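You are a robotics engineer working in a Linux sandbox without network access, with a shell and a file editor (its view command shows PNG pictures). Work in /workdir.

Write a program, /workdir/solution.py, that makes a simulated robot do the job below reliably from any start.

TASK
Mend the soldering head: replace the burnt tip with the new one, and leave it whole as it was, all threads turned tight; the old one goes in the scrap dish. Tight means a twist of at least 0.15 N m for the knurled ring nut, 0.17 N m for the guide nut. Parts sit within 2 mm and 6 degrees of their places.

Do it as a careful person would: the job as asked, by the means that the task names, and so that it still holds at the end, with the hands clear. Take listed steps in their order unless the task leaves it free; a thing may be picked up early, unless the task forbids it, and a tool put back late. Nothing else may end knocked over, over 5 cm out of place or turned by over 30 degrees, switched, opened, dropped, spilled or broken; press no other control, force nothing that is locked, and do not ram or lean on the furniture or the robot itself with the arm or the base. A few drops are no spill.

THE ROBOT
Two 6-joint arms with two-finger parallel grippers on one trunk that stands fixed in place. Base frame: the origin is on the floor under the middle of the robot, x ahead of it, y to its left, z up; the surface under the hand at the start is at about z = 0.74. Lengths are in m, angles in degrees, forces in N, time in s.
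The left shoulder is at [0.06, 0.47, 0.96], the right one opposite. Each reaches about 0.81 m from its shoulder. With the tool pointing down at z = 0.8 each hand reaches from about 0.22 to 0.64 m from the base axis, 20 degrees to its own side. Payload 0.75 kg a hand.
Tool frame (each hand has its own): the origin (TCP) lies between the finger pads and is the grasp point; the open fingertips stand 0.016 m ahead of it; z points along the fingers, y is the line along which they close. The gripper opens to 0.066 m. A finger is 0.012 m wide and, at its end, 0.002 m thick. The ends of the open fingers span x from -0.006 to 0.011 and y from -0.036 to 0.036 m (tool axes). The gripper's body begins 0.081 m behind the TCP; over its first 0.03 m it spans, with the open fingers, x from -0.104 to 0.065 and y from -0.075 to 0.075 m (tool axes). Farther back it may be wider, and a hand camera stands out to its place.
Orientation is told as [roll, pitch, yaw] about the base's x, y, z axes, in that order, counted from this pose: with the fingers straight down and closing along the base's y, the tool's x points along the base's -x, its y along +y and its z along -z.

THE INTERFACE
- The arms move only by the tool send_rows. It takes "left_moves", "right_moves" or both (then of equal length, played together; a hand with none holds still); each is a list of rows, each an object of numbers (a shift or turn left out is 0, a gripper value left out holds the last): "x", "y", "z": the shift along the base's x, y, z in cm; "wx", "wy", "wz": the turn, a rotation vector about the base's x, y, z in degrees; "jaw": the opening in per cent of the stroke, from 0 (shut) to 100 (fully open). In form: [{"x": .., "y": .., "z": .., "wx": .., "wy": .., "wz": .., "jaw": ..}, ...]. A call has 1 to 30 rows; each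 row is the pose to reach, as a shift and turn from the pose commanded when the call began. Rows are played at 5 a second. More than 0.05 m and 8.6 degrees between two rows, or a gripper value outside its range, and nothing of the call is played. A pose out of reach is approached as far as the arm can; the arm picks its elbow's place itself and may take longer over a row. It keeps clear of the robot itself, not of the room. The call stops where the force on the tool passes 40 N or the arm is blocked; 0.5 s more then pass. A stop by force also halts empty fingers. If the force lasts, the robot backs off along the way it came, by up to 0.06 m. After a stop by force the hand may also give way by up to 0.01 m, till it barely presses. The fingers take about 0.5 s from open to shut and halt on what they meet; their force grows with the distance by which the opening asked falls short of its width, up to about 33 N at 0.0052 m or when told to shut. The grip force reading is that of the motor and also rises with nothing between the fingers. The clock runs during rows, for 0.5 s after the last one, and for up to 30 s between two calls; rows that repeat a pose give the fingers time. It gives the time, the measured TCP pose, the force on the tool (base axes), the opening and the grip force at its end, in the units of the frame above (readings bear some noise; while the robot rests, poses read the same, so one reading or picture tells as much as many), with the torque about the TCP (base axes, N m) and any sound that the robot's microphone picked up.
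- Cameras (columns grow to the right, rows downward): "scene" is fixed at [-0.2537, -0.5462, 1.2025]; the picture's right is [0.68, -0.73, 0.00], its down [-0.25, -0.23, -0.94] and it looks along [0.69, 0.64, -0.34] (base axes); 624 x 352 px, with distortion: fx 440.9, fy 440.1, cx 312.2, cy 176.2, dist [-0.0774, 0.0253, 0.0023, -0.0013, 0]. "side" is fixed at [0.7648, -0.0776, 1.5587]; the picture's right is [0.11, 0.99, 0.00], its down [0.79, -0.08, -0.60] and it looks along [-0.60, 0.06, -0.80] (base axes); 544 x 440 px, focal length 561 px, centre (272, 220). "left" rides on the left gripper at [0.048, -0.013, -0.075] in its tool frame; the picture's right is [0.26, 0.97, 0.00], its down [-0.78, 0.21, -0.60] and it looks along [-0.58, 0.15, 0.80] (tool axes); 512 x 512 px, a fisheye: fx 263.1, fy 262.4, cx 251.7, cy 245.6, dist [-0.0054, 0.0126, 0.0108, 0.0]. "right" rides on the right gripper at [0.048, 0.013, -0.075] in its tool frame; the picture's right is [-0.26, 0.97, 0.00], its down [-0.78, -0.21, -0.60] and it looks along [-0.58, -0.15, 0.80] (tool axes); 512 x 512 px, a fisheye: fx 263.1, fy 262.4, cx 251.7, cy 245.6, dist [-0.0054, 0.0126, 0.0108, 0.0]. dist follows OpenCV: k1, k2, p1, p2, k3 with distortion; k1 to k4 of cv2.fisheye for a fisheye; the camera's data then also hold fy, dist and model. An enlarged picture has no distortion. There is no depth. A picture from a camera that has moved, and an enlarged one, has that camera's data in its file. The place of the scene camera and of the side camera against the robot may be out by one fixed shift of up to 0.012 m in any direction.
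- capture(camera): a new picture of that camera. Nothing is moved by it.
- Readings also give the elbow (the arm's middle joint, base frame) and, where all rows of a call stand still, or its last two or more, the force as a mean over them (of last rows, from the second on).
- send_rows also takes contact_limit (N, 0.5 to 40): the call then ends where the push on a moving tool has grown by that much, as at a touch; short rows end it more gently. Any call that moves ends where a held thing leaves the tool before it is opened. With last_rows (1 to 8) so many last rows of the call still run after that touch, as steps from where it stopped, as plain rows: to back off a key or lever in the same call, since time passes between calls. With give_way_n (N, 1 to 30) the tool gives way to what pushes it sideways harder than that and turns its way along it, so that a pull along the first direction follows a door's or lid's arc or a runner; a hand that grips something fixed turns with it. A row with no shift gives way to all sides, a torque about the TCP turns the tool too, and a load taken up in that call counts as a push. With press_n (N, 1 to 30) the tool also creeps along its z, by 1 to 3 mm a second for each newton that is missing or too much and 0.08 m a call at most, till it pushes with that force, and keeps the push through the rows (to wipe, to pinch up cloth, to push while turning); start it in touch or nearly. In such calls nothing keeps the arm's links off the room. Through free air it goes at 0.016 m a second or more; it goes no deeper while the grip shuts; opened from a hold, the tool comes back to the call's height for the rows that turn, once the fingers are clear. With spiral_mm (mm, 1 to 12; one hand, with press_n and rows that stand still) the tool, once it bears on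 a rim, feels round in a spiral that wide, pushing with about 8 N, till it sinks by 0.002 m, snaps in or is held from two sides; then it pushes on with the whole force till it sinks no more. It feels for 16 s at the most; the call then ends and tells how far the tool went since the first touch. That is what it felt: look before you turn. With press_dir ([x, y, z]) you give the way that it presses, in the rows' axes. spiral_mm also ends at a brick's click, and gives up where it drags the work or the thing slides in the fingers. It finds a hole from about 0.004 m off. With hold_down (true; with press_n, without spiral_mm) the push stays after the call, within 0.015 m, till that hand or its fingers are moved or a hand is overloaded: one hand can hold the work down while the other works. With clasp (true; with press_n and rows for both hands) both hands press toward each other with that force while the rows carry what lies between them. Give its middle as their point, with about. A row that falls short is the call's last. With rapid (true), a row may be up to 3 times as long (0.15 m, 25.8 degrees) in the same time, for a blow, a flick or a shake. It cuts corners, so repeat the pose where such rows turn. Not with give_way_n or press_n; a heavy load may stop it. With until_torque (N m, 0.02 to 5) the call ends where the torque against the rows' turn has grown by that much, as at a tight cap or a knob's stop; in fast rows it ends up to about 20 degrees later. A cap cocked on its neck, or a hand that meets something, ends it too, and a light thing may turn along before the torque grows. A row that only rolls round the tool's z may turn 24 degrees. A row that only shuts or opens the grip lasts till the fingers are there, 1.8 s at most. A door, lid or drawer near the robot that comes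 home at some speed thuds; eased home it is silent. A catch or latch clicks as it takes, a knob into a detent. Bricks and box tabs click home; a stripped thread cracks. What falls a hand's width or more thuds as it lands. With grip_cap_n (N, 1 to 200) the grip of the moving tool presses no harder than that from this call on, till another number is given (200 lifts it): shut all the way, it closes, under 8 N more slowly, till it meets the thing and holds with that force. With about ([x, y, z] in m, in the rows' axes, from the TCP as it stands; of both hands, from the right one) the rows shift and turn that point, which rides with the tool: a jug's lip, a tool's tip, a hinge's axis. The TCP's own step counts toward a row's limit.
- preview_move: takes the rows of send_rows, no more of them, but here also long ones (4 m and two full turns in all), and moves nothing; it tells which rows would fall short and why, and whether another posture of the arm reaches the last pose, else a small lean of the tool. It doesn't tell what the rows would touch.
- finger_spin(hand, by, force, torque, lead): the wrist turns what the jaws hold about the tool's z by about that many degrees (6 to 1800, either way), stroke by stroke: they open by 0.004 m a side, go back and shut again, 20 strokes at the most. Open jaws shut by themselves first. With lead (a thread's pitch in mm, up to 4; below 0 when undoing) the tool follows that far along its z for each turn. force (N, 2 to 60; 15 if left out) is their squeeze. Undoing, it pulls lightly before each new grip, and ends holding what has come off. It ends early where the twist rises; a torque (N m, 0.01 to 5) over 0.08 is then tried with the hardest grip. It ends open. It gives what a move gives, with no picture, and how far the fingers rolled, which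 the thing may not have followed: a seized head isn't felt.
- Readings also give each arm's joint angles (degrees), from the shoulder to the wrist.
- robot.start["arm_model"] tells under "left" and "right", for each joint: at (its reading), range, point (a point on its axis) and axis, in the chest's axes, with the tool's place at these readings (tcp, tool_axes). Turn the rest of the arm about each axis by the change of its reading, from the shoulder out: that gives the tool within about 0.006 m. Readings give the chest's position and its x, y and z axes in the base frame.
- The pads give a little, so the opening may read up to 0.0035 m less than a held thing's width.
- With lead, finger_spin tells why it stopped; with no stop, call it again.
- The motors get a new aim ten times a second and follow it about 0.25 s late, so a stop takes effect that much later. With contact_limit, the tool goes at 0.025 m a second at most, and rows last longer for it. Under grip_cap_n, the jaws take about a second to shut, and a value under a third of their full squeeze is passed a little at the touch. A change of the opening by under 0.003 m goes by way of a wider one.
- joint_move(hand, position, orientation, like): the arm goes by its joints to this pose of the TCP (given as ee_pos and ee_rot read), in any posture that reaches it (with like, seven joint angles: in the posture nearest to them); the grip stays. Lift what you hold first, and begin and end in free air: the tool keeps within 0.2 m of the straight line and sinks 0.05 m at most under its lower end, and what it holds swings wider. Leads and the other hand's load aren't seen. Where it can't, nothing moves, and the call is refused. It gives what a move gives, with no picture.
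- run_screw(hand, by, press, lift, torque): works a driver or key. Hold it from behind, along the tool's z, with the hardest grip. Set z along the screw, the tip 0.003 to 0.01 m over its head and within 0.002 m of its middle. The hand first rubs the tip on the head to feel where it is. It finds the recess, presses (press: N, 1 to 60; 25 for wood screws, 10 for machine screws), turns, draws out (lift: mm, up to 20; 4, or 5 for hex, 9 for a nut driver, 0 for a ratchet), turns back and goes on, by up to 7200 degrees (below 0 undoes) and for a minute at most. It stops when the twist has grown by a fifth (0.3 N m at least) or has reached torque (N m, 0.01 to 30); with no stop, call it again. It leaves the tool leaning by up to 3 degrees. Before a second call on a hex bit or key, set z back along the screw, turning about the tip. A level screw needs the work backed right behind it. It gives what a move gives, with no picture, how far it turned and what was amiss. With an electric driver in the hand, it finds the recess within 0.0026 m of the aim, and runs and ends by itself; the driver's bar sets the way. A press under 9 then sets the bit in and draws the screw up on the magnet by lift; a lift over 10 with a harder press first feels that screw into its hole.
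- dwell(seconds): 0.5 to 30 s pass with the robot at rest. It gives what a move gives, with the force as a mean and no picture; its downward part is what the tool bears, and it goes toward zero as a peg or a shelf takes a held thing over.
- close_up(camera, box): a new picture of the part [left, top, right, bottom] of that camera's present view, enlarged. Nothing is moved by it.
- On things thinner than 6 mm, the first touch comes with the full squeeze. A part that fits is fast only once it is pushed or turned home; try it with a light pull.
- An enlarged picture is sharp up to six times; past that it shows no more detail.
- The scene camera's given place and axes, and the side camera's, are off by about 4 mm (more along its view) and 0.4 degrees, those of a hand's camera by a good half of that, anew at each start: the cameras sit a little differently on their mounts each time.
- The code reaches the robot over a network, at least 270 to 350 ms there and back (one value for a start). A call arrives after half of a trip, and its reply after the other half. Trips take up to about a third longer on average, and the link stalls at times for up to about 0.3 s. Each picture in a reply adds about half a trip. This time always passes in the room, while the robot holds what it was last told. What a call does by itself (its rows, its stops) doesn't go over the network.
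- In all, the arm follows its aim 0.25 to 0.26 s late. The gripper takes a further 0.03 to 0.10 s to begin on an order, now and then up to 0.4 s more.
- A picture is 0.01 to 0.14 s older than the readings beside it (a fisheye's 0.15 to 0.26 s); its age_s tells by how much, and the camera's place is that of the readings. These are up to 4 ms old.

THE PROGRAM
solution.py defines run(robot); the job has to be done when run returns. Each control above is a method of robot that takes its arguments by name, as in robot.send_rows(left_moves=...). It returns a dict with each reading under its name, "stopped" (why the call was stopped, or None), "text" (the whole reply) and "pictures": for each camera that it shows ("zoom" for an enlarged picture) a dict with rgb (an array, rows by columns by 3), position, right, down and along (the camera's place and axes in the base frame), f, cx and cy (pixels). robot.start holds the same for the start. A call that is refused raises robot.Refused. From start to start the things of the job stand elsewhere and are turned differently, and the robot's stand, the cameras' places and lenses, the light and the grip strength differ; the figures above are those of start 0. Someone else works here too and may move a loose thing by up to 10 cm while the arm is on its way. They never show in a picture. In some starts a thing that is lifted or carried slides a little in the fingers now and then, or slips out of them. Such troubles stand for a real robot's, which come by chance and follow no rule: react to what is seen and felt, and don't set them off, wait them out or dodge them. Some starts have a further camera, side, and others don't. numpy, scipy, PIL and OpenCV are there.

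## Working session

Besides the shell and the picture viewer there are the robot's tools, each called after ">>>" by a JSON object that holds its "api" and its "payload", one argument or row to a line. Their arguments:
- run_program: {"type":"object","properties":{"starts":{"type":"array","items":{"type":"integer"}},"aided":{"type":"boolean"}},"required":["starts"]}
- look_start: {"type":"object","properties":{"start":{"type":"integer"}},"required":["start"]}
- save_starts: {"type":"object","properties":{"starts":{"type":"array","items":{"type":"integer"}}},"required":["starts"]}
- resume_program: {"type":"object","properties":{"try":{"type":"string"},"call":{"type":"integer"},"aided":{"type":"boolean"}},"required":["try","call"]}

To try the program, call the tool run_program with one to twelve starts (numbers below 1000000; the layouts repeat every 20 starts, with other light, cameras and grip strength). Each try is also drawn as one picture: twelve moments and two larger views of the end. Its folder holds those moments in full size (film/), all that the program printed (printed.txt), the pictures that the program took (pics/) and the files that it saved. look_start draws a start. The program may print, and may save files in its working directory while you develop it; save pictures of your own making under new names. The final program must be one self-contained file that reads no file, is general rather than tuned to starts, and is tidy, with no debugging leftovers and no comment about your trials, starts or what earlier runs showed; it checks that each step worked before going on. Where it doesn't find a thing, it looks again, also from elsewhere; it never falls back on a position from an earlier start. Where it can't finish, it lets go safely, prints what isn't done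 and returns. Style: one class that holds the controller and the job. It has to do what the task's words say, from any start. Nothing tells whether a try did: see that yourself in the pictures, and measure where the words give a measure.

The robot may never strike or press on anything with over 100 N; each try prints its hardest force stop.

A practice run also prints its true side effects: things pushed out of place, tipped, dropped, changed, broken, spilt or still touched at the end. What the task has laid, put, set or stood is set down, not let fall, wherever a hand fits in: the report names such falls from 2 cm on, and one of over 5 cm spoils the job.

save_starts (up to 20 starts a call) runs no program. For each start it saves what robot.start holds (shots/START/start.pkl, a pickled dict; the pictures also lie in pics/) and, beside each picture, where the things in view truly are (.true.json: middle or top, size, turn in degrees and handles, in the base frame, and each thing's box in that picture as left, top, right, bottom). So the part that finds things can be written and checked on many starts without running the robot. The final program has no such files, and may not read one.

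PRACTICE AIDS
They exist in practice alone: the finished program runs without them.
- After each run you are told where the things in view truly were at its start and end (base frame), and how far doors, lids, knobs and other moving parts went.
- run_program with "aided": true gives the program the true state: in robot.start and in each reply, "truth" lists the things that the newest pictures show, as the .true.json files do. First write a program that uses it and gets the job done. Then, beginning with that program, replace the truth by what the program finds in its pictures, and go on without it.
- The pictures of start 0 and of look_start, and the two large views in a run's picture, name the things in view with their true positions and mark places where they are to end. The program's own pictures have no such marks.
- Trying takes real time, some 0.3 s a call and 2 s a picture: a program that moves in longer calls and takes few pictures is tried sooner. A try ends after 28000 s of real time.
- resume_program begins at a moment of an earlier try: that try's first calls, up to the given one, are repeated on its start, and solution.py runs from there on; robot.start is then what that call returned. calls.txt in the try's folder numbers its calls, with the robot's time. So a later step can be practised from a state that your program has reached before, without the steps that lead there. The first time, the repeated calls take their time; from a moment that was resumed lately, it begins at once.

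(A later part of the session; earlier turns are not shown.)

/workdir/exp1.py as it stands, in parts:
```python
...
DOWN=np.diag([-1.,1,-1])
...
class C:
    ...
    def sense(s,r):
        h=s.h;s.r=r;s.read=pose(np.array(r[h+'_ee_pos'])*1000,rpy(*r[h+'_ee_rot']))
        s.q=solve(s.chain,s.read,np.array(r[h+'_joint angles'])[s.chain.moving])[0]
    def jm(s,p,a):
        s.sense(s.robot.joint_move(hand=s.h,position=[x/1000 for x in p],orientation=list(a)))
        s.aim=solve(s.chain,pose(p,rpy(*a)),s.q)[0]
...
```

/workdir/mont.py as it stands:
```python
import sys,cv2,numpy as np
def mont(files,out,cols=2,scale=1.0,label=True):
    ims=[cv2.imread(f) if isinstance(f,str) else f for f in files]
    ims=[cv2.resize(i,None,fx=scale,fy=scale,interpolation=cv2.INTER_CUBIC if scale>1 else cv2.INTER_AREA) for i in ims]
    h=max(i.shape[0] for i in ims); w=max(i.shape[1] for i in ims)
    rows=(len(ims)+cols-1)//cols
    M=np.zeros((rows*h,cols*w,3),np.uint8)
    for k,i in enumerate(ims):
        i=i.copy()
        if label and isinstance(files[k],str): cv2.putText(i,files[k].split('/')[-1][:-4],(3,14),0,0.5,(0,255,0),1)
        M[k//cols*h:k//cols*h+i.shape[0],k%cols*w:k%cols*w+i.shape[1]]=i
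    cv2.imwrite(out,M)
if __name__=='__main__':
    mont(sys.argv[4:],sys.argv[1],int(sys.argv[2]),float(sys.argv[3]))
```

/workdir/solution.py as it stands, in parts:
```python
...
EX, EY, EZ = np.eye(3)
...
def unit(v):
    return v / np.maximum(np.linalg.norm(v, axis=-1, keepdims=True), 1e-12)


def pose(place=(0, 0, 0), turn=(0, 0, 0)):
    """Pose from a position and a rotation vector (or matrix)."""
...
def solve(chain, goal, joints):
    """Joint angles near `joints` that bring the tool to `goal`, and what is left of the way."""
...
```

>>> {"api": "run_program", "payload": {
  "starts": [2],
  "aided": true
}}

```text
start 2: the program ran to its end; ended at 215 s after 107 calls; force stops 0; side effects: none; picture: runs/011_start2/film.png
truly, at the start (base frame, m): new tip middle [0.4, -0.09, 0.778], turned -90.0 degrees; tip sleeve middle [0.35, 0.09, 0.852], turned -90.0 degrees; wire guide middle [0.35, 0.048, 0.878], turned -90.0 degrees; knurled ring nut middle [0.35, 0.09, 0.833], turned -90.0 degrees; guide nut middle [0.35, 0.02, 0.865], turned -90.0 degrees; burnt tip middle [0.35, 0.09, 0.862], turned -90.0 degrees; scrap dish top [0.33, -0.123, 0.752], turned 86.0 degrees; service stand middle [0.35, 0.09, 0.809], turned -90.0 degrees; brown kit board middle [0.35, 0.07, 0.751], turned -90.0 degrees; scrap dish middle [0.33, -0.123, 0.758], turned 86.0 degrees; soldering head leaflet middle [0.613, -0.011, 0.873], turned -93.0 degrees
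truly, at the end (base frame, m): new tip middle [0.4, -0.09, 0.778], turned -90.0 degrees; tip sleeve middle [0.342, 0.086, 0.852], turned -92.0 degrees; wire guide middle [0.341, 0.043, 0.878], turned -90.0 degrees; knurled ring nut middle [0.343, 0.086, 0.833], turned -91.0 degrees; guide nut middle [0.341, 0.016, 0.867], turned 55.0 degrees; burnt tip middle [0.342, 0.086, 0.862], turned -92.0 degrees; scrap dish top [0.33, -0.123, 0.752], turned 87.0 degrees; service stand middle [0.343, 0.086, 0.809], turned -91.0 degrees; brown kit board middle [0.35, 0.07, 0.751], turned -90.0 degrees; scrap dish middle [0.33, -0.123, 0.758], turned 87.0 degrees; soldering head leaflet middle [0.613, -0.011, 0.873], turned -93.0 degrees
0.02] hd -55.4 gap 22.8 F [ 0.5 -1.3 -6.7] M [-0.13 -0.16 -0.07] g 32.7
  77 back       tcp [  1.23 -69.72 880.56] z [0.25 0.1 ] hd -124.9 gap 32.8 F [-3.   5.  -0.4] M [-0.05  0.02  0.01] g 0.1
look e 0.46 [ 2.6   2.15 -0.07  0.12  0.6  -0.15]
guide nut: [ -4. -73. 866.] yaw 55.0 tilt 0
  80 shut       tcp [  3.55 -68.62 880.35] z [-0.41  0.2 ] hd -125.1 gap 22.8 F [-4.1  4.3 -0.5] M [-0.19 -0.31 -0.03] g 33.1
  81 turn       tcp [ -0.24 -68.79 880.81] z [0.07 0.2 ] hd -55.4 gap 22.8 F [ 2.9 -4.1 -4.5] M [-0.01 -0.11 -0.07] g 32.7
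  83 back       tcp [  0.27 -71.96 881.11] z [ 0.1  -0.31] hd -124.7 gap 32.8 F [-1.1  1.7  1. ] M [ 0.07  0.05 -0.01] g 0.2
guide nut: [ -4. -73. 867.] yaw 124.0 tilt 0
  85 shut       tcp [  0.88 -72.06 880.63] z [ 0.21 -0.5 ] hd -124.8 gap 23.0 F [-2.8  2.8  0.1] M [-0.03  0.08  0.03] g 32.9
  86 turn       tcp [  2.08 -71.86 880.66] z [ 0.61 -0.4 ] hd -55.5 gap 23.0 F [  7.7 -11.5   6.7] M [ 0.19  0.06 -0.05] g 33.1
  88 back       tcp [  0.46 -69.86 879.58] z [-0.11  0.1 ] hd -125.0 gap 33.0 F [-0.6  2.7  1.5] M [ 0.09  0.05 -0.03] g 0.2
look e 0.49 [ 0.81  0.94  0.28 -0.04  0.3  -0.02]
guide nut: [ -4. -73. 867.] yaw -164.0 tilt 0
  91 shut       tcp [  1.9  -70.47 879.86] z [-0.15 -0.11] hd -125.0 gap 22.8 F [0.4 0.3 0.3] M [ 0.07  0.03 -0.01] g 33.0
  92 turn       tcp [  0.61 -70.18 880.02] z [ 0.38 -0.35] hd -55.8 gap 22.8 F [ 5.  -7.1 -4.2] M [ 0.02 -0.24 -0.06] g 33.0
  94 back       tcp [ -0.39 -70.95 880.07] z [-0.15 -0.11] hd -125.1 gap 32.8 F [ 1.5 -1.8  1.5] M [ 0.22  0.04 -0.01] g 0.1
guide nut: [ -5. -73. 867.] yaw -91.0 tilt 0
  96 shut       tcp [ -0.29 -72.05 879.77] z [-0.07 -0.17] hd -125.3 gap 22.8 F [0.1 0.2 0.1] M [-0.05  0.   -0.01] g 33.3
  97 turn       tcp [  0.12 -71.79 880.22] z [ 0.46 -0.31] hd -55.1 gap 22.8 F [  6.7 -12.   -5.7] M [ 0.17  0.12 -0.01] g 33.3
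  99 back       tcp [ -1.41 -68.79 880.16] z [-0.23  0.29] hd -124.8 gap 32.8 F [ 2.2 -2.4 -2.1] M [-0.02 -0.05 -0.01] g 0.1
look e 0.46 [ 2.63  1.59 -0.51  0.05  0.66 -0.08]
guide nut: [ -7. -74. 867.] yaw -19.0 tilt 0
 102 shut       tcp [  1.76 -68.92 880.2 ] z [-0.66  0.02] hd -125.4 gap 22.8 F [ 3.8 -7.4  0. ] M [ 0.23  0.14 -0.02] g 33.0
 103 turn       tcp [ -1.42 -69.49 880.65] z [0.02 0.23] hd -55.2 gap 22.8 F [-1.7  1.5 -3.3] M [-0.12  0.02 -0.05] g 32.7
 105 back       tcp [  0.29 -69.56 879.35] z [ 0.08 -0.14] hd -125.1 gap 32.8 F [-1.7  2.4  0.5] M [0.19 0.08 0.  ] g 0.0
guide nut: [ -9. -74. 867.] yaw 55.0 tilt 0
MARK end 107
```

```bash
cd /workdir && cat runs/011_start2/printed.txt | cut -c1-200 | head -90; python mont.py v/a.png 4 0.8 $(ls runs/011_start2/d0*.png | head -12)
```

```text
True [ 0.55 -1.35 -3.85 -0.    0.05 -0.1 ]
True [-2.77 -0.44  2.33 -0.02 -0.03 -0.02]
look a 0.69 [ 0.15  0.17 -0.04  0.05 -0.07  0.01]
look b 0.68 [ 0.15  0.8  -0.06 -0.03  0.02  0.01]
look c 0.62 [ 0.05  0.83 -0.34  0.04  0.03 -0.03]
look d 0.62 [-0.16  0.16 -0.07 -0.18  0.29  0.06]
MARK nut 37
  38 shut       tcp [ -0.64 -71.08 879.52] z [-0.04 -0.05] hd -125.0 gap 22.8 F [-3.9  6.1 -0.4] M [-0.28 -0.2  -0.01] g 33.2
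  39 turn       tcp [ -0.64 -70.98 879.54] z [ 0.   -0.26] hd -115.4 gap 22.8 F [ 6.4 -9.1 -3.5] M [ 0.22  0.08 -0.06] g 33.2
  40 turn       tcp [ -0.74 -70.88 879.83] z [-0.01 -0.23] hd -105.5 gap 22.8 F [ 1.5 -3.5 -8.4] M [-0.18 -0.15 -0.06] g 33.5
  41 turn       tcp [ -0.55 -71.09 879.63] z [ 0.05 -0.06] hd -90.5 gap 22.8 F [-3.3  4.   0.4] M [-0.04  0.24 -0.02] g 32.8
  42 turn       tcp [ -0.44 -70.88 879.72] z [0.02 0.01] hd -55.4 gap 22.8 F [ 3.2 -6.6  5.6] M [ 0.12  0.01 -0.04] g 32.9
  44 back       tcp [ -1.05 -68.8  873.29] z [0.01 0.52] hd -124.9 gap 32.8 F [ 0.1 -0.4  1. ] M [ 0.09  0.04 -0.03] g 0.3
look e 0.61 [ 0.44  0.88 -0.12 -0.02  0.13 -0.22]
guide nut: [  0. -70. 865.] yaw -20.0 tilt 0
  47 shut       tcp [ -2.69 -70.42 873.15] z [-0.11  0.29] hd -123.6 gap 26.4 F [ 2.1 -5.  -0.3] M [0.26 0.28 0.4 ] g 32.9
  48 turn       tcp [  0.19 -72.41 873.64] z [ 0.26 -0.3 ] hd -59.4 gap 25.0 F [-4.   6.  -0.8] M [ 0.03 -0.14 -0.66] g 33.0
  50 back       tcp [  0.96 -68.75 878.57] z [-0.09  0.01] hd -124.7 gap 33.0 F [ 2.4 -3.8 -2.3] M [-0.12 -0.02  0.02] g 0.0
guide nut: [ -1. -70. 865.] yaw 52.0 tilt 0
  52 shut       tcp [  0.46 -68.56 879.06] z [-0.11  0.15] hd -124.9 gap 22.8 F [ 1.1 -1.3 -3.3] M [-0.14 -0.19  0.05] g 33.1
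  53 turn       tcp [ -3.06 -70.18 879.29] z [-0.45  0.41] hd -55.6 gap 22.8 F [-3.3  4.9  6.6] M [ 0.32  0.14 -0.07] g 33.0
  55 back       tcp [ -0.06 -69.11 878.41] z [0.22 0.27] hd -125.1 gap 32.8 F [ 5.1 -8.4 -1.8] M [0.01 0.07 0.07] g 0.0
look e 0.53 [ 2.6   1.8  -0.64  0.09  0.32 -0.26]
guide nut: [ -1. -71. 865.] yaw 122.0 tilt 0
  58 shut       tcp [  2.04 -68.66 878.3 ] z [0.03 0.32] hd -125.3 gap 22.8 F [ 0.9 -0.8 -3.4] M [-0.02 -0.18  0.  ] g 32.7
  59 turn       tcp [ -2.77 -68.51 878.56] z [-0.32  0.21] hd -55.5 gap 22.8 F [ 2.9 -6.1  1.7] M [ 0.37 -0.01 -0.06] g 32.8
  61 back       tcp [  3.52 -71.06 880.19] z [ 0.36 -0.43] hd -124.8 gap 32.8 F [-0.5  0.4 -0.6] M [0.01 0.02 0.01] g 0.1
guide nut: [ -2. -72. 866.] yaw -166.0 tilt 0
  63 shut       tcp [  1.42 -70.78 879.55] z [ 0.17 -0.16] hd -125.2 gap 22.8 F [-2.9  3.5  3. ] M [ 0.02 -0.13 -0.02] g 32.7
  64 turn       tcp [ -2.29 -70.33 879.73] z [ 0.04 -0.16] hd -55.4 gap 22.8 F [  7.2 -10.6   0.5] M [ 0.3  -0.04 -0.04] g 32.8
  66 back       tcp [  0.62 -69.79 881.35] z [0.2  0.04] hd -124.8 gap 32.8 F [-1.9  3.1  0.1] M [ 0.07  0.03 -0.02] g 0.0
look e 0.49 [ 2.85  2.43 -0.57  0.21  0.51 -0.15]
guide nut: [ -2. -72. 866.] yaw -95.0 tilt 0
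  69 shut       tcp [  3.84 -68.9  880.99] z [-0.24  0.12] hd -125.3 gap 22.8 F [-3.4  4.1  0.6] M [-0.1  -0.25  0.01] g 33.4
  70 turn       tcp [ -0.27 -68.84 881.03] z [0.   0.25] hd -55.3 gap 22.8 F [ 2.3 -2.9 -3.8] M [ 0.04  0.13 -0.02] g 33.5
  72 back       tcp [ -0.47 -68.94 876.07] z [-0.34  0.14] hd -124.9 gap 32.8 F [-5.2  6.1 -0.4] M [-0.17 -0.11  0.02] g 0.1
guide nut: [ -2. -73. 866.] yaw -23.0 tilt 0
  74 shut       tcp [  1.03 -69.81 876.19] z [-0.17  0.02] hd -124.8 gap 22.8 F [ 1.9 -2.4  1.9] M [0.03 0.06 0.04] g 33.4
  75 turn       tcp [ -2.17 -70.11 876.42] z [0.03 0.02] hd -55.4 gap 22.8 F [ 0.5 -1.3 -6.7] M [-0.13 -0.16 -0.07] g 32.7
  77 back       tcp [  1.23 -69.72 880.56] z [0.25 0.1 ] hd -124.9 gap 32.8 F [-3.   5.  -0.4] M [-0.05  0.02  0.01] g 0.1
look e 0.46 [ 2.6   2.15 -0.07  0.12  0.6  -0.15]
guide nut: [ -4. -73. 866.] yaw 55.0 tilt 0
  80 shut       tcp [  3.55 -68.62 880.35] z [-0.41  0.2 ] hd -125.1 gap 22.8 F [-4.1  4.3 -0.5] M [-0.19 -0.31 -0.03] g 33.1
  81 turn       tcp [ -0.24 -68.79 880.81] z [0.07 0.2 ] hd -55.4 gap 22.8 F [ 2.9 -4.1 -4.5] M [-0.01 -0.11 -0.07] g 32.7
  83 back       tcp [  0.27 -71.96 881.11] z [ 0.1  -0.31] hd -124.7 gap 32.8 F [-1.1  1.7  1. ] M [ 0.07  0.05 -0.01] g 0.2
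guide nut: [ -4. -73. 867.] yaw 124.0 tilt 0
  85 shut       tcp [  0.88 -72.06 880.63] z [ 0.21 -0.5 ] hd -124.8 gap 23.0 F [-2.8  2.8  0.1] M [-0.03  0.08  0.03] g 32.9
  86 turn       tcp [  2.08 -71.86 880.66] z [ 0.61 -0.4 ] hd -55.5 gap 23.0 F [  7.7 -11.5   6.7] M [ 0.19  0.06 -0.05] g 33.1
  88 back       tcp [  0.46 -69.86 879.58] z [-0.11  0.1 ] hd -125.0 gap 33.0 F [-0.6  2.7  1.5] M [ 0.09  0.05 -0.03] g 0.2
look e 0.49 [ 0.81  0.94  0.28 -0.04  0.3  -0.02]
guide nut: [ -4. -73. 867.] yaw -164.0 tilt 0
  91 shut       tcp [  1.9  -70.47 879.86] z [-0.15 -0.11] hd -125.0 gap 22.8 F [0.4 0.3 0.3] M [ 0.07  0.03 -0.01] g 33.0
  92 turn       tcp [  0.61 -70.18 880.02] z [ 0.38 -0.35] hd -55.8 gap 22.8 F [ 5.  -7.1 -4.2] M [ 0.02 -0.24 -0.06] g 33.0
  94 back       tcp [ -0.39 -70.95 880.07] z [-0.15 -0.11] hd -125.1 gap 32.8 F [ 1.5 -1.8  1.5] M [ 0.22  0.04 -0.01] g 0.1
guide nut: [ -5. -73. 867.] yaw -91.0 tilt 0
  96 shut       tcp [ -0.29 -72.05 879.77] z [-0.07 -0.17] hd -125.3 gap 22.8 F [0.1 0.2 0.1] M [-0.05  0.   -0.01] g 33.3
  97 turn       tcp [  0.12 -71.79 880.22] z [ 0.46 -0.31] hd -55.1 gap 22.8 F [  6.7 -12.   -5.7] M [ 0.17  0.12 -0.01] g 33.3
  99 back       tcp [ -1.41 -68.79 880.16] z [-0.23  0.29] hd -124.8 gap 32.8 F [ 2.2 -2.4 -2.1] M [-0.02 -0.05 -0.01] g 0.1
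look e 0.46 [ 2.63  1.59 -0.51  0.05  0.66 -0.08]
guide nut: [ -7. -74. 867.] yaw -19.0 tilt 0
 102 shut       tcp [  1.76 -68.92 880.2 ] z [-0.66  0.02] hd -125.4 gap 22.8 F [ 3.8 -7.4  0. ] M [ 0.23  0.14 -0.02] g 33.0
 103 turn       tcp [ -1.42 -69.49 880.65] z [0.02 0.23] hd -55.2 gap 22.8 F [-1.7  1.5 -3.3] M [-0.12  0.02 -0.05] g 32.7
 105 back       tcp [  0.29 -69.56 879.35] z [ 0.08 -0.14] hd -125.1 gap 32.8 F [-1.7  2.4  0.5] M [0.19 0.08 0.  ] g 0.0
guide nut: [ -9. -74. 867.] yaw 55.0 tilt 0
MARK end 107
```

View /workdir/v/a.png

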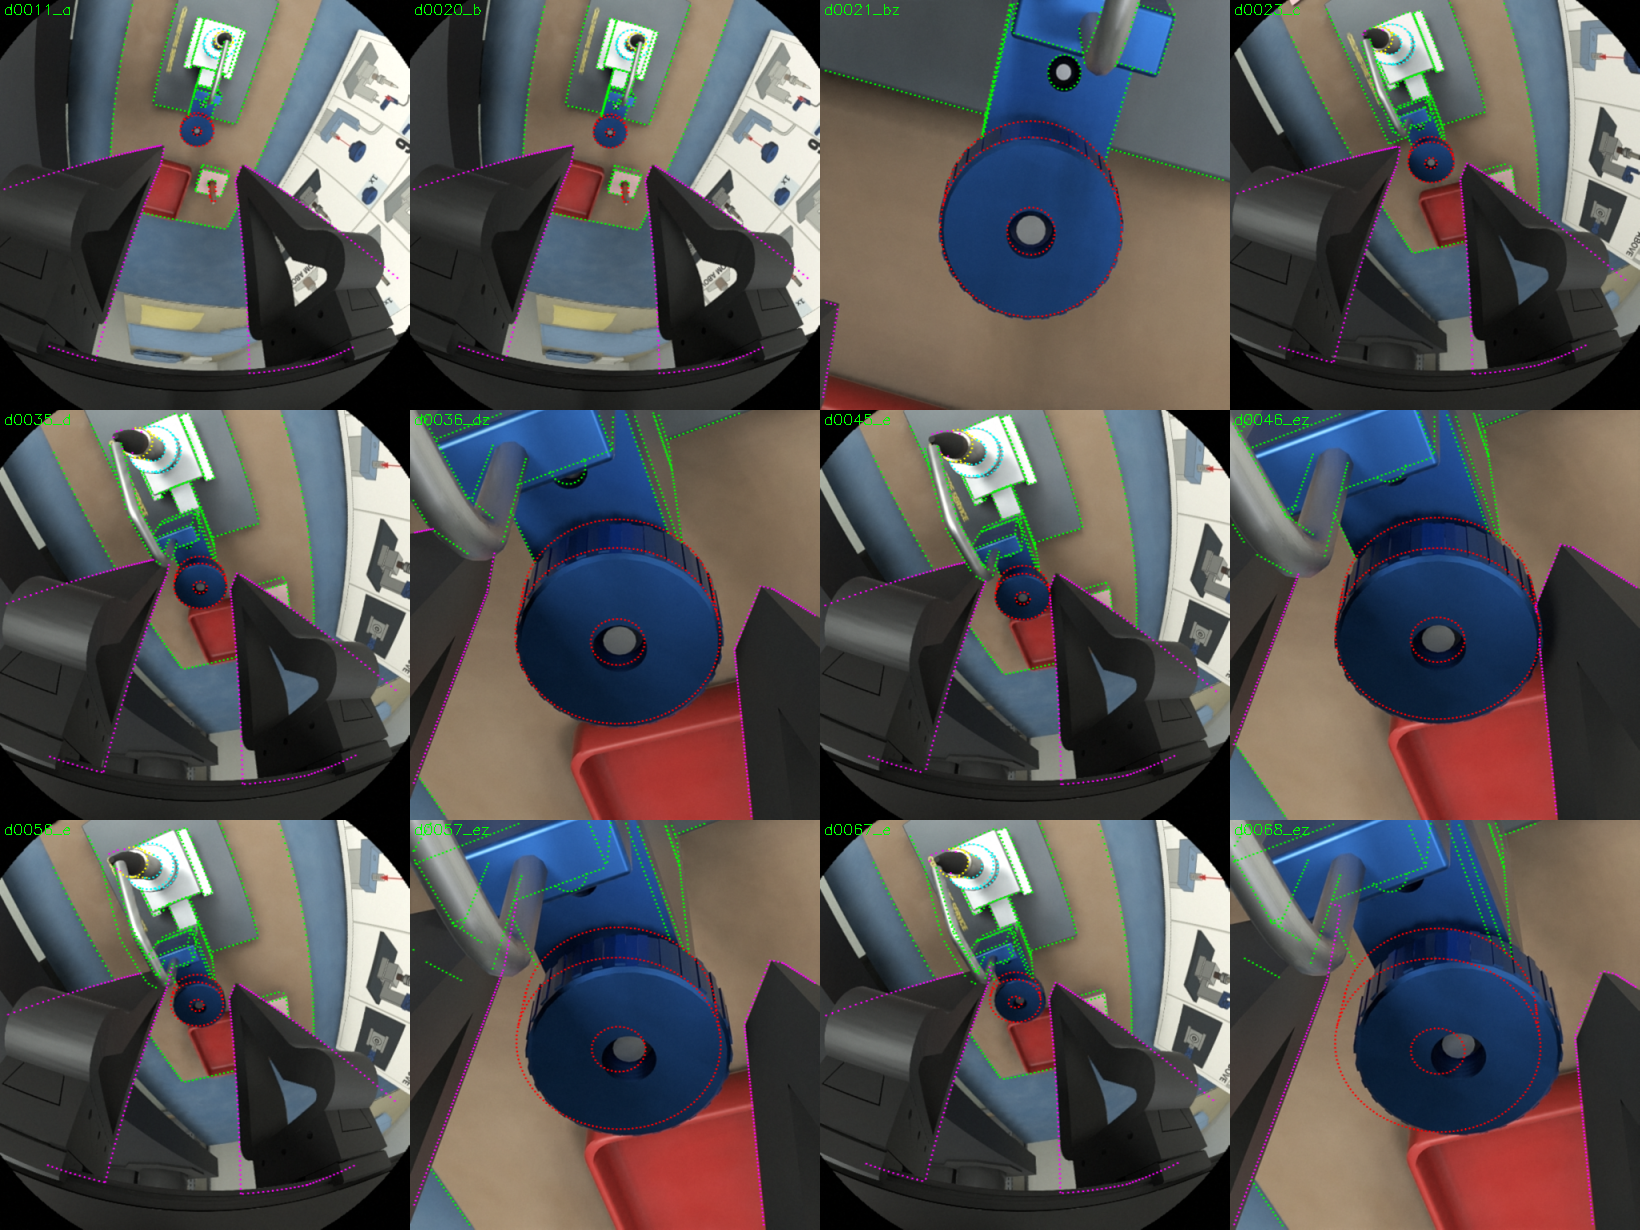

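```bash
cd /workdir
cat > exp5.py <<'EOF'
exec(open('/workdir/exp1.py').read().split('def run')[0])
def run(robot):
    robot.joint_move(hand='right',position=[0.3,-0.33,1.05],orientation=[0,0,0])
    c=C(robot,'left');P=np.array([380,60,930.]);u=unit(np.array([320,-410,0.]));t=np.cross(EZ,u);B=np.array([u,t,EZ])
    c.jm(P,(0,0,0));cmd=P.copy();log=[]
    def step(d,n=1,tag=''):
        nonlocal cmd
        v=np.array(d)@B;cmd=cmd+v
        c.sense(robot.send_rows(left_moves=[dict(x=v[0]/10*(k+1)/n,y=v[1]/10*(k+1)/n,z=v[2]/10*(k+1)/n) for k in range(n)]))
        aim=solve(c.chain,pose(cmd,DOWN),c.q)[0];r=c.r
        print(tag,'cmd',B@(cmd-P),'at',B@(c.read[:3,3]-P),'q',np.array(r['left_joint angles'])[[0,1,3,4,5]],'lag',(aim-c.q)[[0,1,2,4]],'F',B@r['left_contact_force'],'M %.2f'%(t@r['left_wrist_torque']))
    for i in range(3):step((0,0,0),10,'hold')
    for i in range(24):step((0.5,0,0))
    for i in range(20):step((-0.5,0,0))
    for i in range(10):step((0,0.5,0))
    for i in range(12):step((0,-0.5,0))
    for i in range(14):step((0,0,-1))
    for i in range(20):step((0,0,1))
EOF
cp exp5.py solution.py
```

```text
(no output)
```

>>> {"api": "run_program", "payload": {
  "starts": [2],
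  "aided": true
}}

```text
start 2: the program ran to its end; ended at 125 s after 105 calls; force stops 0; side effects: none; picture: runs/012_start2/film.png
truly, at the start (base frame, m): new tip middle [0.4, -0.09, 0.778], turned -90.0 degrees; tip sleeve middle [0.35, 0.09, 0.852], turned -90.0 degrees; wire guide middle [0.35, 0.048, 0.878], turned -90.0 degrees; knurled ring nut middle [0.35, 0.09, 0.833], turned -90.0 degrees; guide nut middle [0.35, 0.02, 0.865], turned -90.0 degrees; burnt tip middle [0.35, 0.09, 0.862], turned -90.0 degrees; scrap dish top [0.33, -0.123, 0.752], turned 86.0 degrees; service stand middle [0.35, 0.09, 0.809], turned -90.0 degrees; brown kit board middle [0.35, 0.07, 0.751], turned -90.0 degrees; scrap dish middle [0.33, -0.123, 0.758], turned 86.0 degrees; soldering head leaflet middle [0.613, -0.011, 0.873], turned -93.0 degrees
truly, at the end (base frame, m): new tip middle [0.4, -0.09, 0.778], turned -90.0 degrees; tip sleeve middle [0.35, 0.09, 0.852], turned -90.0 degrees; wire guide middle [0.35, 0.048, 0.878], turned -90.0 degrees; knurled ring nut middle [0.35, 0.09, 0.833], turned -90.0 degrees; guide nut middle [0.35, 0.02, 0.865], turned -90.0 degrees; burnt tip middle [0.35, 0.09, 0.862], turned -90.0 degrees; scrap dish top [0.33, -0.123, 0.752], turned 86.0 degrees; service stand middle [0.35, 0.09, 0.809], turned -90.0 degrees; brown kit board middle [0.35, 0.07, 0.751], turned -90.0 degrees; scrap dish middle [0.33, -0.123, 0.758], turned 86.0 degrees; soldering head leaflet middle [0.613, -0.011, 0.873], turned -93.0 degrees
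 37.4 63.5  0.  80.5] lag [ 0.05 -1.02 -0.62  0.15] F [-1.07 -0.56 -0.8 ] M -0.08
 cmd [  2.  -1. -11.] at [ -0.97  -0.76 -23.2 ] q [52.1 37.4 63.3  0.  80.8] lag [ 0.02 -1.03 -0.55  0.08] F [-4.51 -0.41 -0.7 ] M -0.19
 cmd [  2.  -1. -10.] at [ -0.91  -0.68 -23.1 ] q [52.1 37.4 63.3  0.  80.8] lag [ 0.03 -1.08 -0.64  0.22] F [ 1.82 -0.27 -1.1 ] M -0.08
 cmd [ 2. -1. -9.] at [ -0.91  -0.68 -23.  ] q [52.1 37.4 63.3  0.  80.8] lag [ 0.03 -1.11 -0.76  0.37] F [ 1.01  0.48 -1.  ] M -0.17
 cmd [ 2. -1. -8.] at [ -0.97  -0.76 -22.9 ] q [52.1 37.4 63.3  0.  80.8] lag [ 0.02 -1.13 -0.9   0.53] F [ 1.28  0.02 -1.  ] M -0.16
 cmd [ 2. -1. -7.] at [ -1.55  -0.69 -22.8 ] q [52.1 37.4 63.3  0.  81. ] lag [ 0.03 -1.14 -1.06  0.56] F [-0.1   0.84 -1.6 ] M -0.19
 cmd [ 2. -1. -6.] at [ -1.63  -0.63 -21.4 ] q [52.1 37.4 63.   0.  81.3] lag [ 0.01 -1.16 -0.94  0.39] F [-3.76  1.03 -1.9 ] M -0.16
 cmd [ 2. -1. -5.] at [ -1.55  -0.69 -20.8 ] q [52.1 37.4 62.9  0.  81.5] lag [ 0.04 -1.24 -0.89  0.34] F [-4.3   0.18 -2.1 ] M -0.21
 cmd [ 2. -1. -4.] at [ -1.07  -0.56 -19.1 ] q [52.1 37.4 62.6  0.  81.7] lag [ 0.05 -1.2  -0.82  0.38] F [-4.09 -0.36 -1.8 ] M -0.16
 cmd [ 2. -1. -3.] at [ -0.26  -0.82 -17.  ] q [52.1 37.4 62.2  0.  82. ] lag [ 0.01 -1.22 -0.56  0.28] F [-3.59 -0.37 -2.  ] M -0.16
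 cmd [ 2. -1. -2.] at [ -0.32  -0.89 -16.7 ] q [52.1 37.4 62.1  0.  82.1] lag [ 0.   -1.23 -0.68  0.41] F [-4.27  0.54 -1.2 ] M -0.19
 cmd [ 2. -1. -1.] at [ -0.46  -0.91 -16.5 ] q [52.1 37.3 62.1  0.  82.1] lag [ 0.   -1.22 -0.85  0.57] F [ 0.08 -0.06 -0.8 ] M -0.14
 cmd [ 2. -1.  0.] at [ -0.9   -0.82 -16.1 ] q [52.1 37.3 62.1  0.  82.3] lag [-0.01 -1.31 -0.81  0.4 ] F [ 0.47 -0.37 -1.  ] M -0.18
 cmd [ 2. -1.  1.] at [ -0.9   -0.82 -15.9 ] q [52.1 37.3 62.1  0.  82.3] lag [ 0.02 -1.27 -1.03  0.67] F [ 1.44 -0.11 -0.9 ] M -0.13
 cmd [ 2. -1.  2.] at [ -1.33  -0.73 -15.7 ] q [52.1 37.3 62.1  0.  82.5] lag [ 0.03 -1.31 -1.13  0.66] F [ 1.14 -0.   -1.8 ] M -0.19
 cmd [ 2. -1.  3.] at [ -1.07  -0.56 -13.6 ] q [52.1 37.3 61.6  0.  82.9] lag [ 0.05 -1.32 -0.9   0.43] F [-4.03 -0.28 -1.8 ] M -0.18
 cmd [ 2. -1.  4.] at [ -1.43  -0.53 -13.3 ] q [52.1 37.3 61.6  0.  83.1] lag [ 0.06 -1.37 -0.95  0.39] F [-1.72  0.07 -2.9 ] M -0.20
 cmd [ 2. -1.  5.] at [ -1.47  -0.75 -12.9 ] q [52.1 37.3 61.6  0.  83.1] lag [ 0.01 -1.32 -1.15  0.61] F [ 0.4  -0.95 -1.9 ] M -0.15
 cmd [ 2. -1.  6.] at [ -1.63  -0.63 -12.2 ] q [52.1 37.3 61.4  0.  83.3] lag [ 0.03 -1.4  -1.07  0.46] F [-1.45 -0.39 -1.7 ] M -0.13
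```

```bash
cd /workdir && cat runs/012_start2/printed.txt | sed 's/  */ /g' | cut -c1-200 | head -86
```

```text
hold cmd [0. 0. 0.] at [-4.08 -1. -7.8 ] q [52.2 35.6 63.4 0. 82. ] lag [-0.12 -0.13 -1.28 0.41] F [-5.2 -0. -0.3] M 0.17
hold cmd [0. 0. 0.] at [-3.74 -0.89 -7.8 ] q [52.1 35.7 63.4 0. 81.9] lag [-0.14 -0.16 -1.23 0.45] F [-5.43 -0.46 -0.4 ] M 0.15
hold cmd [0. 0. 0.] at [-2.46 -0.87 -7.1 ] q [52.1 36.1 62.4 0. 82.6] lag [-0.13 -0.55 -0.41 -0.12] F [-6.06 0.04 0.2 ] M -0.10
 cmd [ 0.5 -0. 0. ] at [-2.32 -0.86 -7.1 ] q [52.1 36.2 62.3 0. 82.6] lag [-0.1 -0.52 -0.47 -0.15] F [-5.33 -0.66 0. ] M -0.13
 cmd [ 1. -0. 0.] at [-2.26 -0.78 -7.2 ] q [52.1 36.2 62.3 0. 82.7] lag [-0.09 -0.42 -0.67 -0.06] F [-6.41 -0.58 0.6 ] M -0.09
 cmd [ 1.5 -0. 0. ] at [-2.26 -0.78 -7.2 ] q [52.1 36.2 62.3 0. 82.7] lag [-0.09 -0.3 -0.88 0.03] F [-8.14 0.14 -0.2 ] M -0.11
 cmd [ 2. -0. 0.] at [-2.11 -0.76 -7.2 ] q [52.1 36.2 62.3 0. 82.7] lag [-0.09 -0.21 -1.03 0.1 ] F [-7.02 0.27 -0.1 ] M -0.12
 cmd [ 2.5 -0. 0. ] at [-0.97 -0.76 -7.6 ] q [52.1 36.6 61.7 0. 82.9] lag [-0.11 -0.44 -0.7 -0.08] F [-7.18 -0.1 -2.2 ] M -0.16
 cmd [ 3. -0. 0.] at [-0.62 -0.79 -8.1 ] q [52.1 36.7 61.6 0. 82.9] lag [-0.11 -0.42 -0.83 0.03] F [-7.88 0.31 -1.2 ] M -0.16
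 cmd [ 3.5 -0. 0. ] at [-0.55 -0.71 -8.1 ] q [52.1 36.7 61.6 0. 82.9] lag [-0.1 -0.31 -1.02 0.11] F [-7.8 0.25 -0.7 ] M -0.17
 cmd [ 4. -0. 0.] at [ 0.49 -0.51 -7.7 ] q [52.1 36.9 61.1 0. 83.2] lag [-0.08 -0.43 -0.74 -0.05] F [-9.12 0.02 -1.3 ] M -0.17
 cmd [ 4.5 -0. 0. ] at [ 0.63 -0.49 -7.6 ] q [52.1 36.9 61.1 0. 83.2] lag [-0.08 -0.34 -0.88 -0. ] F [-7.84 -1.11 -1.4 ] M -0.17
 cmd [ 5. -0. 0.] at [ 1.97 -0.4 -6.9 ] q [52.1 37.2 60.5 0. 83.5] lag [-0.04 -0.45 -0.54 -0.15] F [-8.11 -0.64 -0.3 ] M -0.22
 cmd [ 5.5 -0. 0. ] at [ 2.67 -0.31 -7.1 ] q [52.1 37.4 60.2 0. 83.6] lag [-0.04 -0.5 -0.48 -0.15] F [-8.04 -0.07 -1.5 ] M -0.18
 cmd [ 6. -0. 0.] at [ 3.43 -0.65 -7.2 ] q [52.1 37.5 60. 0. 83.6] lag [-0.07 -0.57 -0.39 -0.18] F [-7.88 0.31 -1.3 ] M -0.23
 cmd [ 6.5 -0. 0. ] at [ 3.87 -0.73 -6.7 ] q [52.1 37.7 59.6 0. 83.9] lag [-0.08 -0.54 -0.35 -0.26] F [-7.68 -0.73 -0.7 ] M -0.17
 cmd [ 7. -0. 0.] at [ 4.51 -0.73 -7.1 ] q [52.1 37.9 59.4 0. 83.9] lag [-0.08 -0.58 -0.34 -0.22] F [-7.59 -0.29 -1.7 ] M -0.17
 cmd [ 7.5 -0. 0. ] at [ 4.51 -0.73 -7.1 ] q [52.1 37.9 59.3 0. 84. ] lag [-0.08 -0.46 -0.56 -0.12] F [-7.78 0.11 -1.3 ] M -0.13
 cmd [ 8. -0. 0.] at [ 5.07 -0.66 -7.3 ] q [52.1 37.9 59.3 0. 84. ] lag [-0.07 -0.48 -0.56 -0.1 ] F [-6.95 -0.29 -0.9 ] M -0.13
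 cmd [ 8.5 -0. 0. ] at [ 5.71 -0.65 -7.8 ] q [52.1 38.1 59.1 0. 84. ] lag [-0.07 -0.53 -0.57 -0.04] F [-8.14 0.14 -1.9 ] M -0.18
 cmd [ 9. -0. 0.] at [ 6.15 -0.74 -8. ] q [52.1 38.3 58.8 0. 84.1] lag [-0.08 -0.52 -0.63 0. ] F [-7.64 0.13 -0.8 ] M -0.18
 cmd [ 9.5 -0. 0. ] at [ 7.33 -0.52 -7.5 ] q [52.1 38.6 58.2 0. 84.4] lag [-0.06 -0.67 -0.25 -0.22] F [-8.04 -0.71 -1.4 ] M -0.19
 cmd [10. -0. 0.] at [ 7.69 -0.55 -7.1 ] q [52.1 38.7 57.9 0. 84.6] lag [-0.08 -0.7 -0.13 -0.39] F [-9.3 0.28 -1.6 ] M -0.16
 cmd [10.5 -0. 0. ] at [ 8.05 -0.57 -6.8 ] q [52.1 38.8 57.6 0. 84.8] lag [-0.09 -0.65 -0.16 -0.41] F [-8.46 -0.12 -1.2 ] M -0.18
 cmd [11. -0. 0.] at [ 8.47 -0.52 -7.6 ] q [52.1 38.9 57.5 0. 84.8] lag [-0.05 -0.71 -0.21 -0.37] F [-8.32 -0.1 -1.1 ] M -0.16
 cmd [11.5 -0. 0. ] at [ 8.61 -0.51 -7.6 ] q [52.1 39. 57.5 0. 84.8] lag [-0.05 -0.61 -0.37 -0.29] F [-6.66 0.25 -1.1 ] M -0.14
 cmd [12. -0. 0.] at [ 9.47 -0.54 -6.8 ] q [52.1 39.1 57.1 0. 85. ] lag [-0.06 -0.56 -0.32 -0.26] F [-8.21 0.7 -0.3 ] M -0.15
 cmd [11.5 -0. 0. ] at [ 9.53 -0.46 -6.7 ] q [52.1 39.1 57. 0. 85. ] lag [-0.05 -0.7 -0.04 -0.4 ] F [-1.8 0.13 0.6 ] M 0.01
 cmd [11. -0. 0.] at [ 9.53 -0.46 -6.8 ] q [52.1 39.1 57. 0. 85. ] lag [-0.05 -0.83 0.17 -0.48] F [-0.85 -0.6 0.9 ] M 0.05
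 cmd [10.5 -0. 0. ] at [ 9.53 -0.46 -7. ] q [52.1 39.1 57. 0. 85. ] lag [-0.07 -1.04 0.5 -0.68] F [-2.17 -0.34 -0.2 ] M 0.01
 cmd [10. -0. 0.] at [ 8.61 -0.51 -8.7 ] q [52.1 39.1 57.4 0. 84.8] lag [-0.07 -1.11 0.29 -0.54] F [ 2.25 -0.36 1.4 ] M 0.16
 cmd [ 9.5 -0. 0. ] at [ 8.61 -0.51 -8.9 ] q [52.1 39.1 57.4 0. 84.8] lag [-0.07 -1.24 0.49 -0.61] F [2.14 1.12 1.7 ] M 0.14
 cmd [ 9. -0. 0.] at [ 7.83 -0.53 -10.8 ] q [52.1 39.1 57.8 0. 84.7] lag [-0.04 -1.41 0.41 -0.57] F [ 5.05 -0.52 2.3 ] M 0.21
 cmd [ 8.5 -0. 0. ] at [ 6.67 -0.39 -12.1 ] q [52.1 39.1 58. 0. 84.6] lag [-0.04 -1.47 0.28 -0.59] F [5.56 1.11 1.6 ] M 0.14
 cmd [ 8. -0. 0.] at [ 6.67 -0.39 -12.1 ] q [52.1 39.1 58.1 0. 84.6] lag [-0.04 -1.6 0.51 -0.69] F [ 3.53 -0.35 -0.1 ] M 0.11
 cmd [ 7.5 -0. 0. ] at [ 6.17 -0.38 -12.9 ] q [52.1 39.1 58.3 0. 84.6] lag [-0.03 -1.75 0.61 -0.78] F [ 5.77 -0.57 0.4 ] M 0.20
 cmd [ 7. -0. 0.] at [ 4.91 -0.53 -15.3 ] q [52.1 39.1 58.8 0. 84.3] lag [-0.07 -1.83 0.29 -0.6 ] F [8.46 0.12 0.3 ] M 0.16
 cmd [ 6.5 -0. 0. ] at [ 4.31 -0.32 -16.9 ] q [52.1 39.1 59.1 0. 84.1] lag [-0.04 -1.99 0.25 -0.55] F [ 8.29 -0.76 1. ] M 0.13
 cmd [ 6. -0. 0.] at [ 4.17 -0.34 -16.8 ] q [52.1 39. 59.1 0. 84.1] lag [-0.04 -2.07 0.42 -0.63] F [ 7.48 -0. 0.6 ] M 0.18
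 cmd [ 5.5 -0. 0. ] at [ 4.17 -0.34 -16.8 ] q [52.1 39. 59.1 0. 84.1] lag [-0.04 -2.2 0.64 -0.73] F [ 7.64 -0.13 -0.1 ] M 0.14
 cmd [ 5. -0. 0.] at [ 2.19 -0.44 -20.9 ] q [52.1 38.9 60.2 0. 83.5] lag [-0.06 -2.18 -0.2 -0.13] F [11.4 -0.02 -0.6 ] M 0.12
 cmd [ 4.5 -0. 0. ] at [ 1.97 -0.4 -20.7 ] q [52.1 38.8 60.4 0. 83.3] lag [-0.04 -2.17 -0.17 -0.08] F [ 8.29 0.38 -1. ] M 0.05
 cmd [ 4. -0. 0.] at [ 1.96 -0.26 -20. ] q [52.1 38.7 60.4 0. 83.3] lag [-0.03 -2.14 -0.09 -0.05] F [10.47 0.58 0.5 ] M 0.09
 cmd [ 3.5 -0. 0. ] at [ 1.88 -0.2 -19.8 ] q [52.1 38.6 60.4 0. 83.3] lag [-0.02 -2.24 0.12 -0.16] F [10.24 0.76 -0.2 ] M 0.10
 cmd [ 3. -0. 0.] at [ 1.52 -0.17 -20. ] q [52. 38.6 60.5 0. 83.3] lag [-0.01 -2.4 0.36 -0.38] F [11.06 1.01 -0.1 ] M 0.09
 cmd [ 2.5 -0. 0. ] at [ 1.46 -0.25 -19.8 ] q [52. 38.5 60.6 0. 83.3] lag [-0.03 -2.38 0.36 -0.27] F [ 9.79 0.35 -0.7 ] M 0.14
 cmd [ 2. -0. 0.] at [ 0.16 -0.12 -20.3 ] q [52. 38.4 60.9 0. 83.1] lag [-0.01 -2.33 0.16 -0.26] F [10.26 -0.02 -0.1 ] M 0.15
 cmd [2. 0.5 0. ] at [ 0.02 -0.14 -20.2 ] q [52. 38.4 61. 0. 83.1] lag [-0.06 -2.29 0.12 -0.25] F [ 9.97 -0.55 -0.5 ] M 0.07
 cmd [2. 1. 0.] at [ -0.39 -0.33 -20.2 ] q [52. 38.2 61.3 0. 83. ] lag [-0.14 -2.19 -0.06 -0.17] F [ 8.16 -0.28 -1.5 ] M 0.06
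 cmd [2. 1.5 0. ] at [ -0.39 -0.33 -20. ] q [52. 38.2 61.3 0. 83. ] lag [-0.19 -2.18 -0.04 -0.2 ] F [ 9.4 1.16 -0.3 ] M 0.18
 cmd [2. 2. 0.] at [ -0.11 -0.3 -19.9 ] q [52. 38.2 61.3 0. 82.8] lag [-0.25 -2.13 -0.11 -0.04] F [ 9.23 -0.36 -0.5 ] M 0.16
 cmd [2. 2.5 0. ] at [ -0.37 0.67 -20.1 ] q [51.9 38.1 61.4 0. 82.8] lag [-0.2 -2.07 -0.25 0.04] F [10.46 0.72 0.2 ] M 0.19
 cmd [2. 3. 0.] at [ -0.85 1.68 -20.6 ] q [51.9 38.1 61.6 0. 82.7] lag [-0.14 -2.09 -0.31 -0.02] F [10.93 -0.79 -1.5 ] M 0.15
 cmd [2. 3.5 0. ] at [ -0.93 2.38 -20.5 ] q [51.8 38.1 61.6 0. 82.7] lag [-0.1 -2. -0.45 0.11] F [11.14 -0.19 -1.2 ] M 0.13
 cmd [2. 4. 0.] at [ -0.7 2.19 -20.3 ] q [51.8 38. 61.6 0. 82.7] lag [-0.2 -2. -0.42 0.13] F [ 6.81 -0.37 -0.7 ] M 0.05
 cmd [2. 4.5 0. ] at [ -0.7 2.19 -20. ] q [51.8 38. 61.6 0. 82.7] lag [-0.26 -1.98 -0.38 0.09] F [ 4.65 -0.71 -2.4 ] M -0.10
 cmd [2. 5. 0.] at [ -0.79 2.4 -19.8 ] q [51.8 38. 61.6 0. 82.7] lag [-0.29 -1.95 -0.4 0.07] F [ 5.34 0.02 -1.7 ] M -0.04
 cmd [2. 4.5 0. ] at [ -0.79 2.4 -19.5 ] q [51.7 37.9 61.6 0. 82.7] lag [-0.24 -1.94 -0.36 0.02] F [ 5.03 0.26 -0.9 ] M -0.04
 cmd [2. 4. 0.] at [ -0.81 2.54 -19.3 ] q [51.7 37.9 61.6 0. 82.7] lag [-0.14 -1.86 -0.46 0.12] F [ 4.76 0.09 -1. ] M 0.04
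 cmd [2. 3.5 0. ] at [ -0.75 2.61 -19. ] q [51.7 37.9 61.6 0. 82.7] lag [-0.11 -1.82 -0.48 0.16] F [ 5.18 0.14 -1.8 ] M -0.00
 cmd [2. 3. 0.] at [ -0.83 2.68 -18.8 ] q [51.7 37.8 61.6 0. 82.7] lag [-0.05 -1.79 -0.49 0.14] F [ 4.33 -0.46 -1.8 ] M -0.03
 cmd [2. 2.5 0. ] at [ -0.61 2.63 -18.4 ] q [51.7 37.8 61.6 0. 82.7] lag [ 0. -1.83 -0.35 0.04] F [ 4.25 0.74 -1.7 ] M -0.06
 cmd [2. 2. 0.] at [ -0.61 2.63 -18.2 ] q [51.7 37.8 61.6 0. 82.7] lag [ 0.08 -1.75 -0.44 0.13] F [ 4.57 0.49 -0.7 ] M 0.01
 cmd [2. 1.5 0. ] at [ -0.61 2.63 -17.9 ] q [51.7 37.8 61.7 0. 82.7] lag [ 0.14 -1.74 -0.4 0.08] F [ 5.22 1. -0.7 ] M 0.01
 cmd [2. 1. 0.] at [ -0.61 2.63 -17.9 ] q [51.7 37.7 61.7 0. 82.7] lag [ 0.19 -1.74 -0.4 0.08] F [ 4.9 0.11 -0.8 ] M -0.03
 cmd [2. 0.5 0. ] at [ -0.61 2.63 -17.8 ] q [51.7 37.7 61.7 0. 82.7] lag [ 0.22 -1.69 -0.48 0.17] F [ 9.2 1.06 -0.1 ] M 0.05
 cmd [ 2. -0. 0.] at [ -0.63 1.63 -17.3 ] q [51.8 37.7 61.7 0. 82.7] lag [ 0.16 -1.66 -0.43 0.09] F [ 5.18 0.14 -0.9 ] M -0.08
 cmd [ 2. -0.5 0. ] at [ -0.81 0.76 -17.2 ] q [51.9 37.6 61.7 0. 82.7] lag [ 0.12 -1.61 -0.49 0.11] F [ 6.76 0.05 -0.3 ] M 0.10
 cmd [ 2. -1. 0.] at [ -0.81 0.76 -17.1 ] q [51.9 37.6 61.7 0. 82.7] lag [ 0.18 -1.61 -0.48 0.09] F [ 6.3 -0.22 -1.3 ] M 0.10
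 cmd [ 2. -1. -1.] at [ -1.15 0.64 -17.7 ] q [52. 37.6 61.9 0. 82.6] lag [ 0.17 -1.52 -0.56 0.08] F [ 9.83 -0.57 0.7 ] M 0.16
 cmd [ 2. -1. -2.] at [ -1.07 0.58 -17.6 ] q [52. 37.6 61.9 0. 82.5] lag [ 0.16 -1.5 -0.38 -0.12] F [6.73 0.33 0.2 ] M 0.15
 cmd [ 2. -1. -3.] at [ -0.43 0.59 -17.5 ] q [52. 37.5 61.9 0. 82.3] lag [ 0.18 -1.44 -0.28 -0.06] F [5.03 0.26 0.7 ] M 0.18
 cmd [ 2. -1. -4.] at [ -0.49 0.51 -17.5 ] q [52. 37.5 62. 0. 82.3] lag [ 0.17 -1.39 -0.17 -0.22] F [4.21 0.52 1.2 ] M 0.17
 cmd [ 2. -1. -5.] at [ -0.03 -0.36 -18.7 ] q [52.1 37.5 62.2 0. 82. ] lag [ 0.07 -1.4 -0.2 -0.05] F [ 4.8 -0.83 1.4 ] M 0.18
 cmd [ 2. -1. -6.] at [ 0.19 -0.4 -18.7 ] q [52.1 37.5 62.2 0. 81.9] lag [ 0.06 -1.3 -0.17 -0.03] F [ 3.67 -0.33 0.2 ] M 0.19
 cmd [ 2. -1. -7.] at [ -0.73 -0.45 -20.7 ] q [52.1 37.5 62.6 0. 81.6] lag [ 0.06 -1.24 -0.47 0.07] F [ 5.02 -0.24 1. ] M 0.17
 cmd [ 2. -1. -8.] at [ -0.73 -0.45 -20.6 ] q [52.1 37.5 62.6 0. 81.5] lag [ 0.06 -1.2 -0.32 -0.11] F [ 1.18 -0.92 0.5 ] M 0.10
 cmd [ 2. -1. -9.] at [ -0.65 -0.51 -21. ] q [52.1 37.5 62.7 0. 81.4] lag [ 0.05 -1.2 -0.21 -0.23] F [ 6.5 -0.12 1.3 ] M 0.18
 cmd [ 2. -1. -10.] at [ -0.43 -0.55 -21.1 ] q [52.1 37.5 62.8 0. 81.3] lag [ 0.04 -1.11 -0.21 -0.19] F [ 3.78 -1.17 0.6 ] M 0.16
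 cmd [ 2. -1. -11.] at [ -0.43 -0.55 -21.2 ] q [52.1 37.4 62.8 0. 81.3] lag [ 0.04 -1.07 -0.09 -0.34] F [ 5.22 -0.14 0.9 ] M 0.17
 cmd [ 2. -1. -12.] at [ -0.45 -0.41 -21.8 ] q [52.1 37.4 63. 0. 81. ] lag [ 0.08 -0.99 -0.16 -0.27] F [ 5.07 -0.66 0.8 ] M 0.18
 cmd [ 2. -1. -13.] at [ -1.31 -0.37 -24.4 ] q [52.1 37.4 63.5 0. 80.7] lag [ 0.06 -0.93 -0.58 0.01] F [5.62 0.05 1.1 ] M 0.17
 cmd [ 2. -1. -14.] at [ -1.09 -0.42 -24.5 ] q [52.1 37.4 63.5 0. 80.6] lag [ 0.05 -0.95 -0.37 -0.18] F [3.46 0.21 1.2 ] M 0.18
 cmd [ 2. -1. -13.] at [ -1.09 -0.42 -24.6 ] q [52.1 37.4 63.5 0. 80.5] lag [ 0.05 -0.99 -0.51 -0. ] F [3.82 0.19 1. ] M 0.13
 cmd [ 2. -1. -12.] at [ -1.09 -0.42 -24.5 ] q [52.1 37.4 63.5 0. 80.5] lag [ 0.05 -1.02 -0.62 0.15] F [-1.07 -0.56 -0.8 ] M -0.08
 cmd [ 2. -1. -11.] at [ -0.97 -0.76 -23.2 ] q [52.1 37.4 63.3 0. 80.8] lag [ 0.02 -1.03 -0.55 0.08] F [-4.51 -0.41 -0.7 ] M -0.19
```

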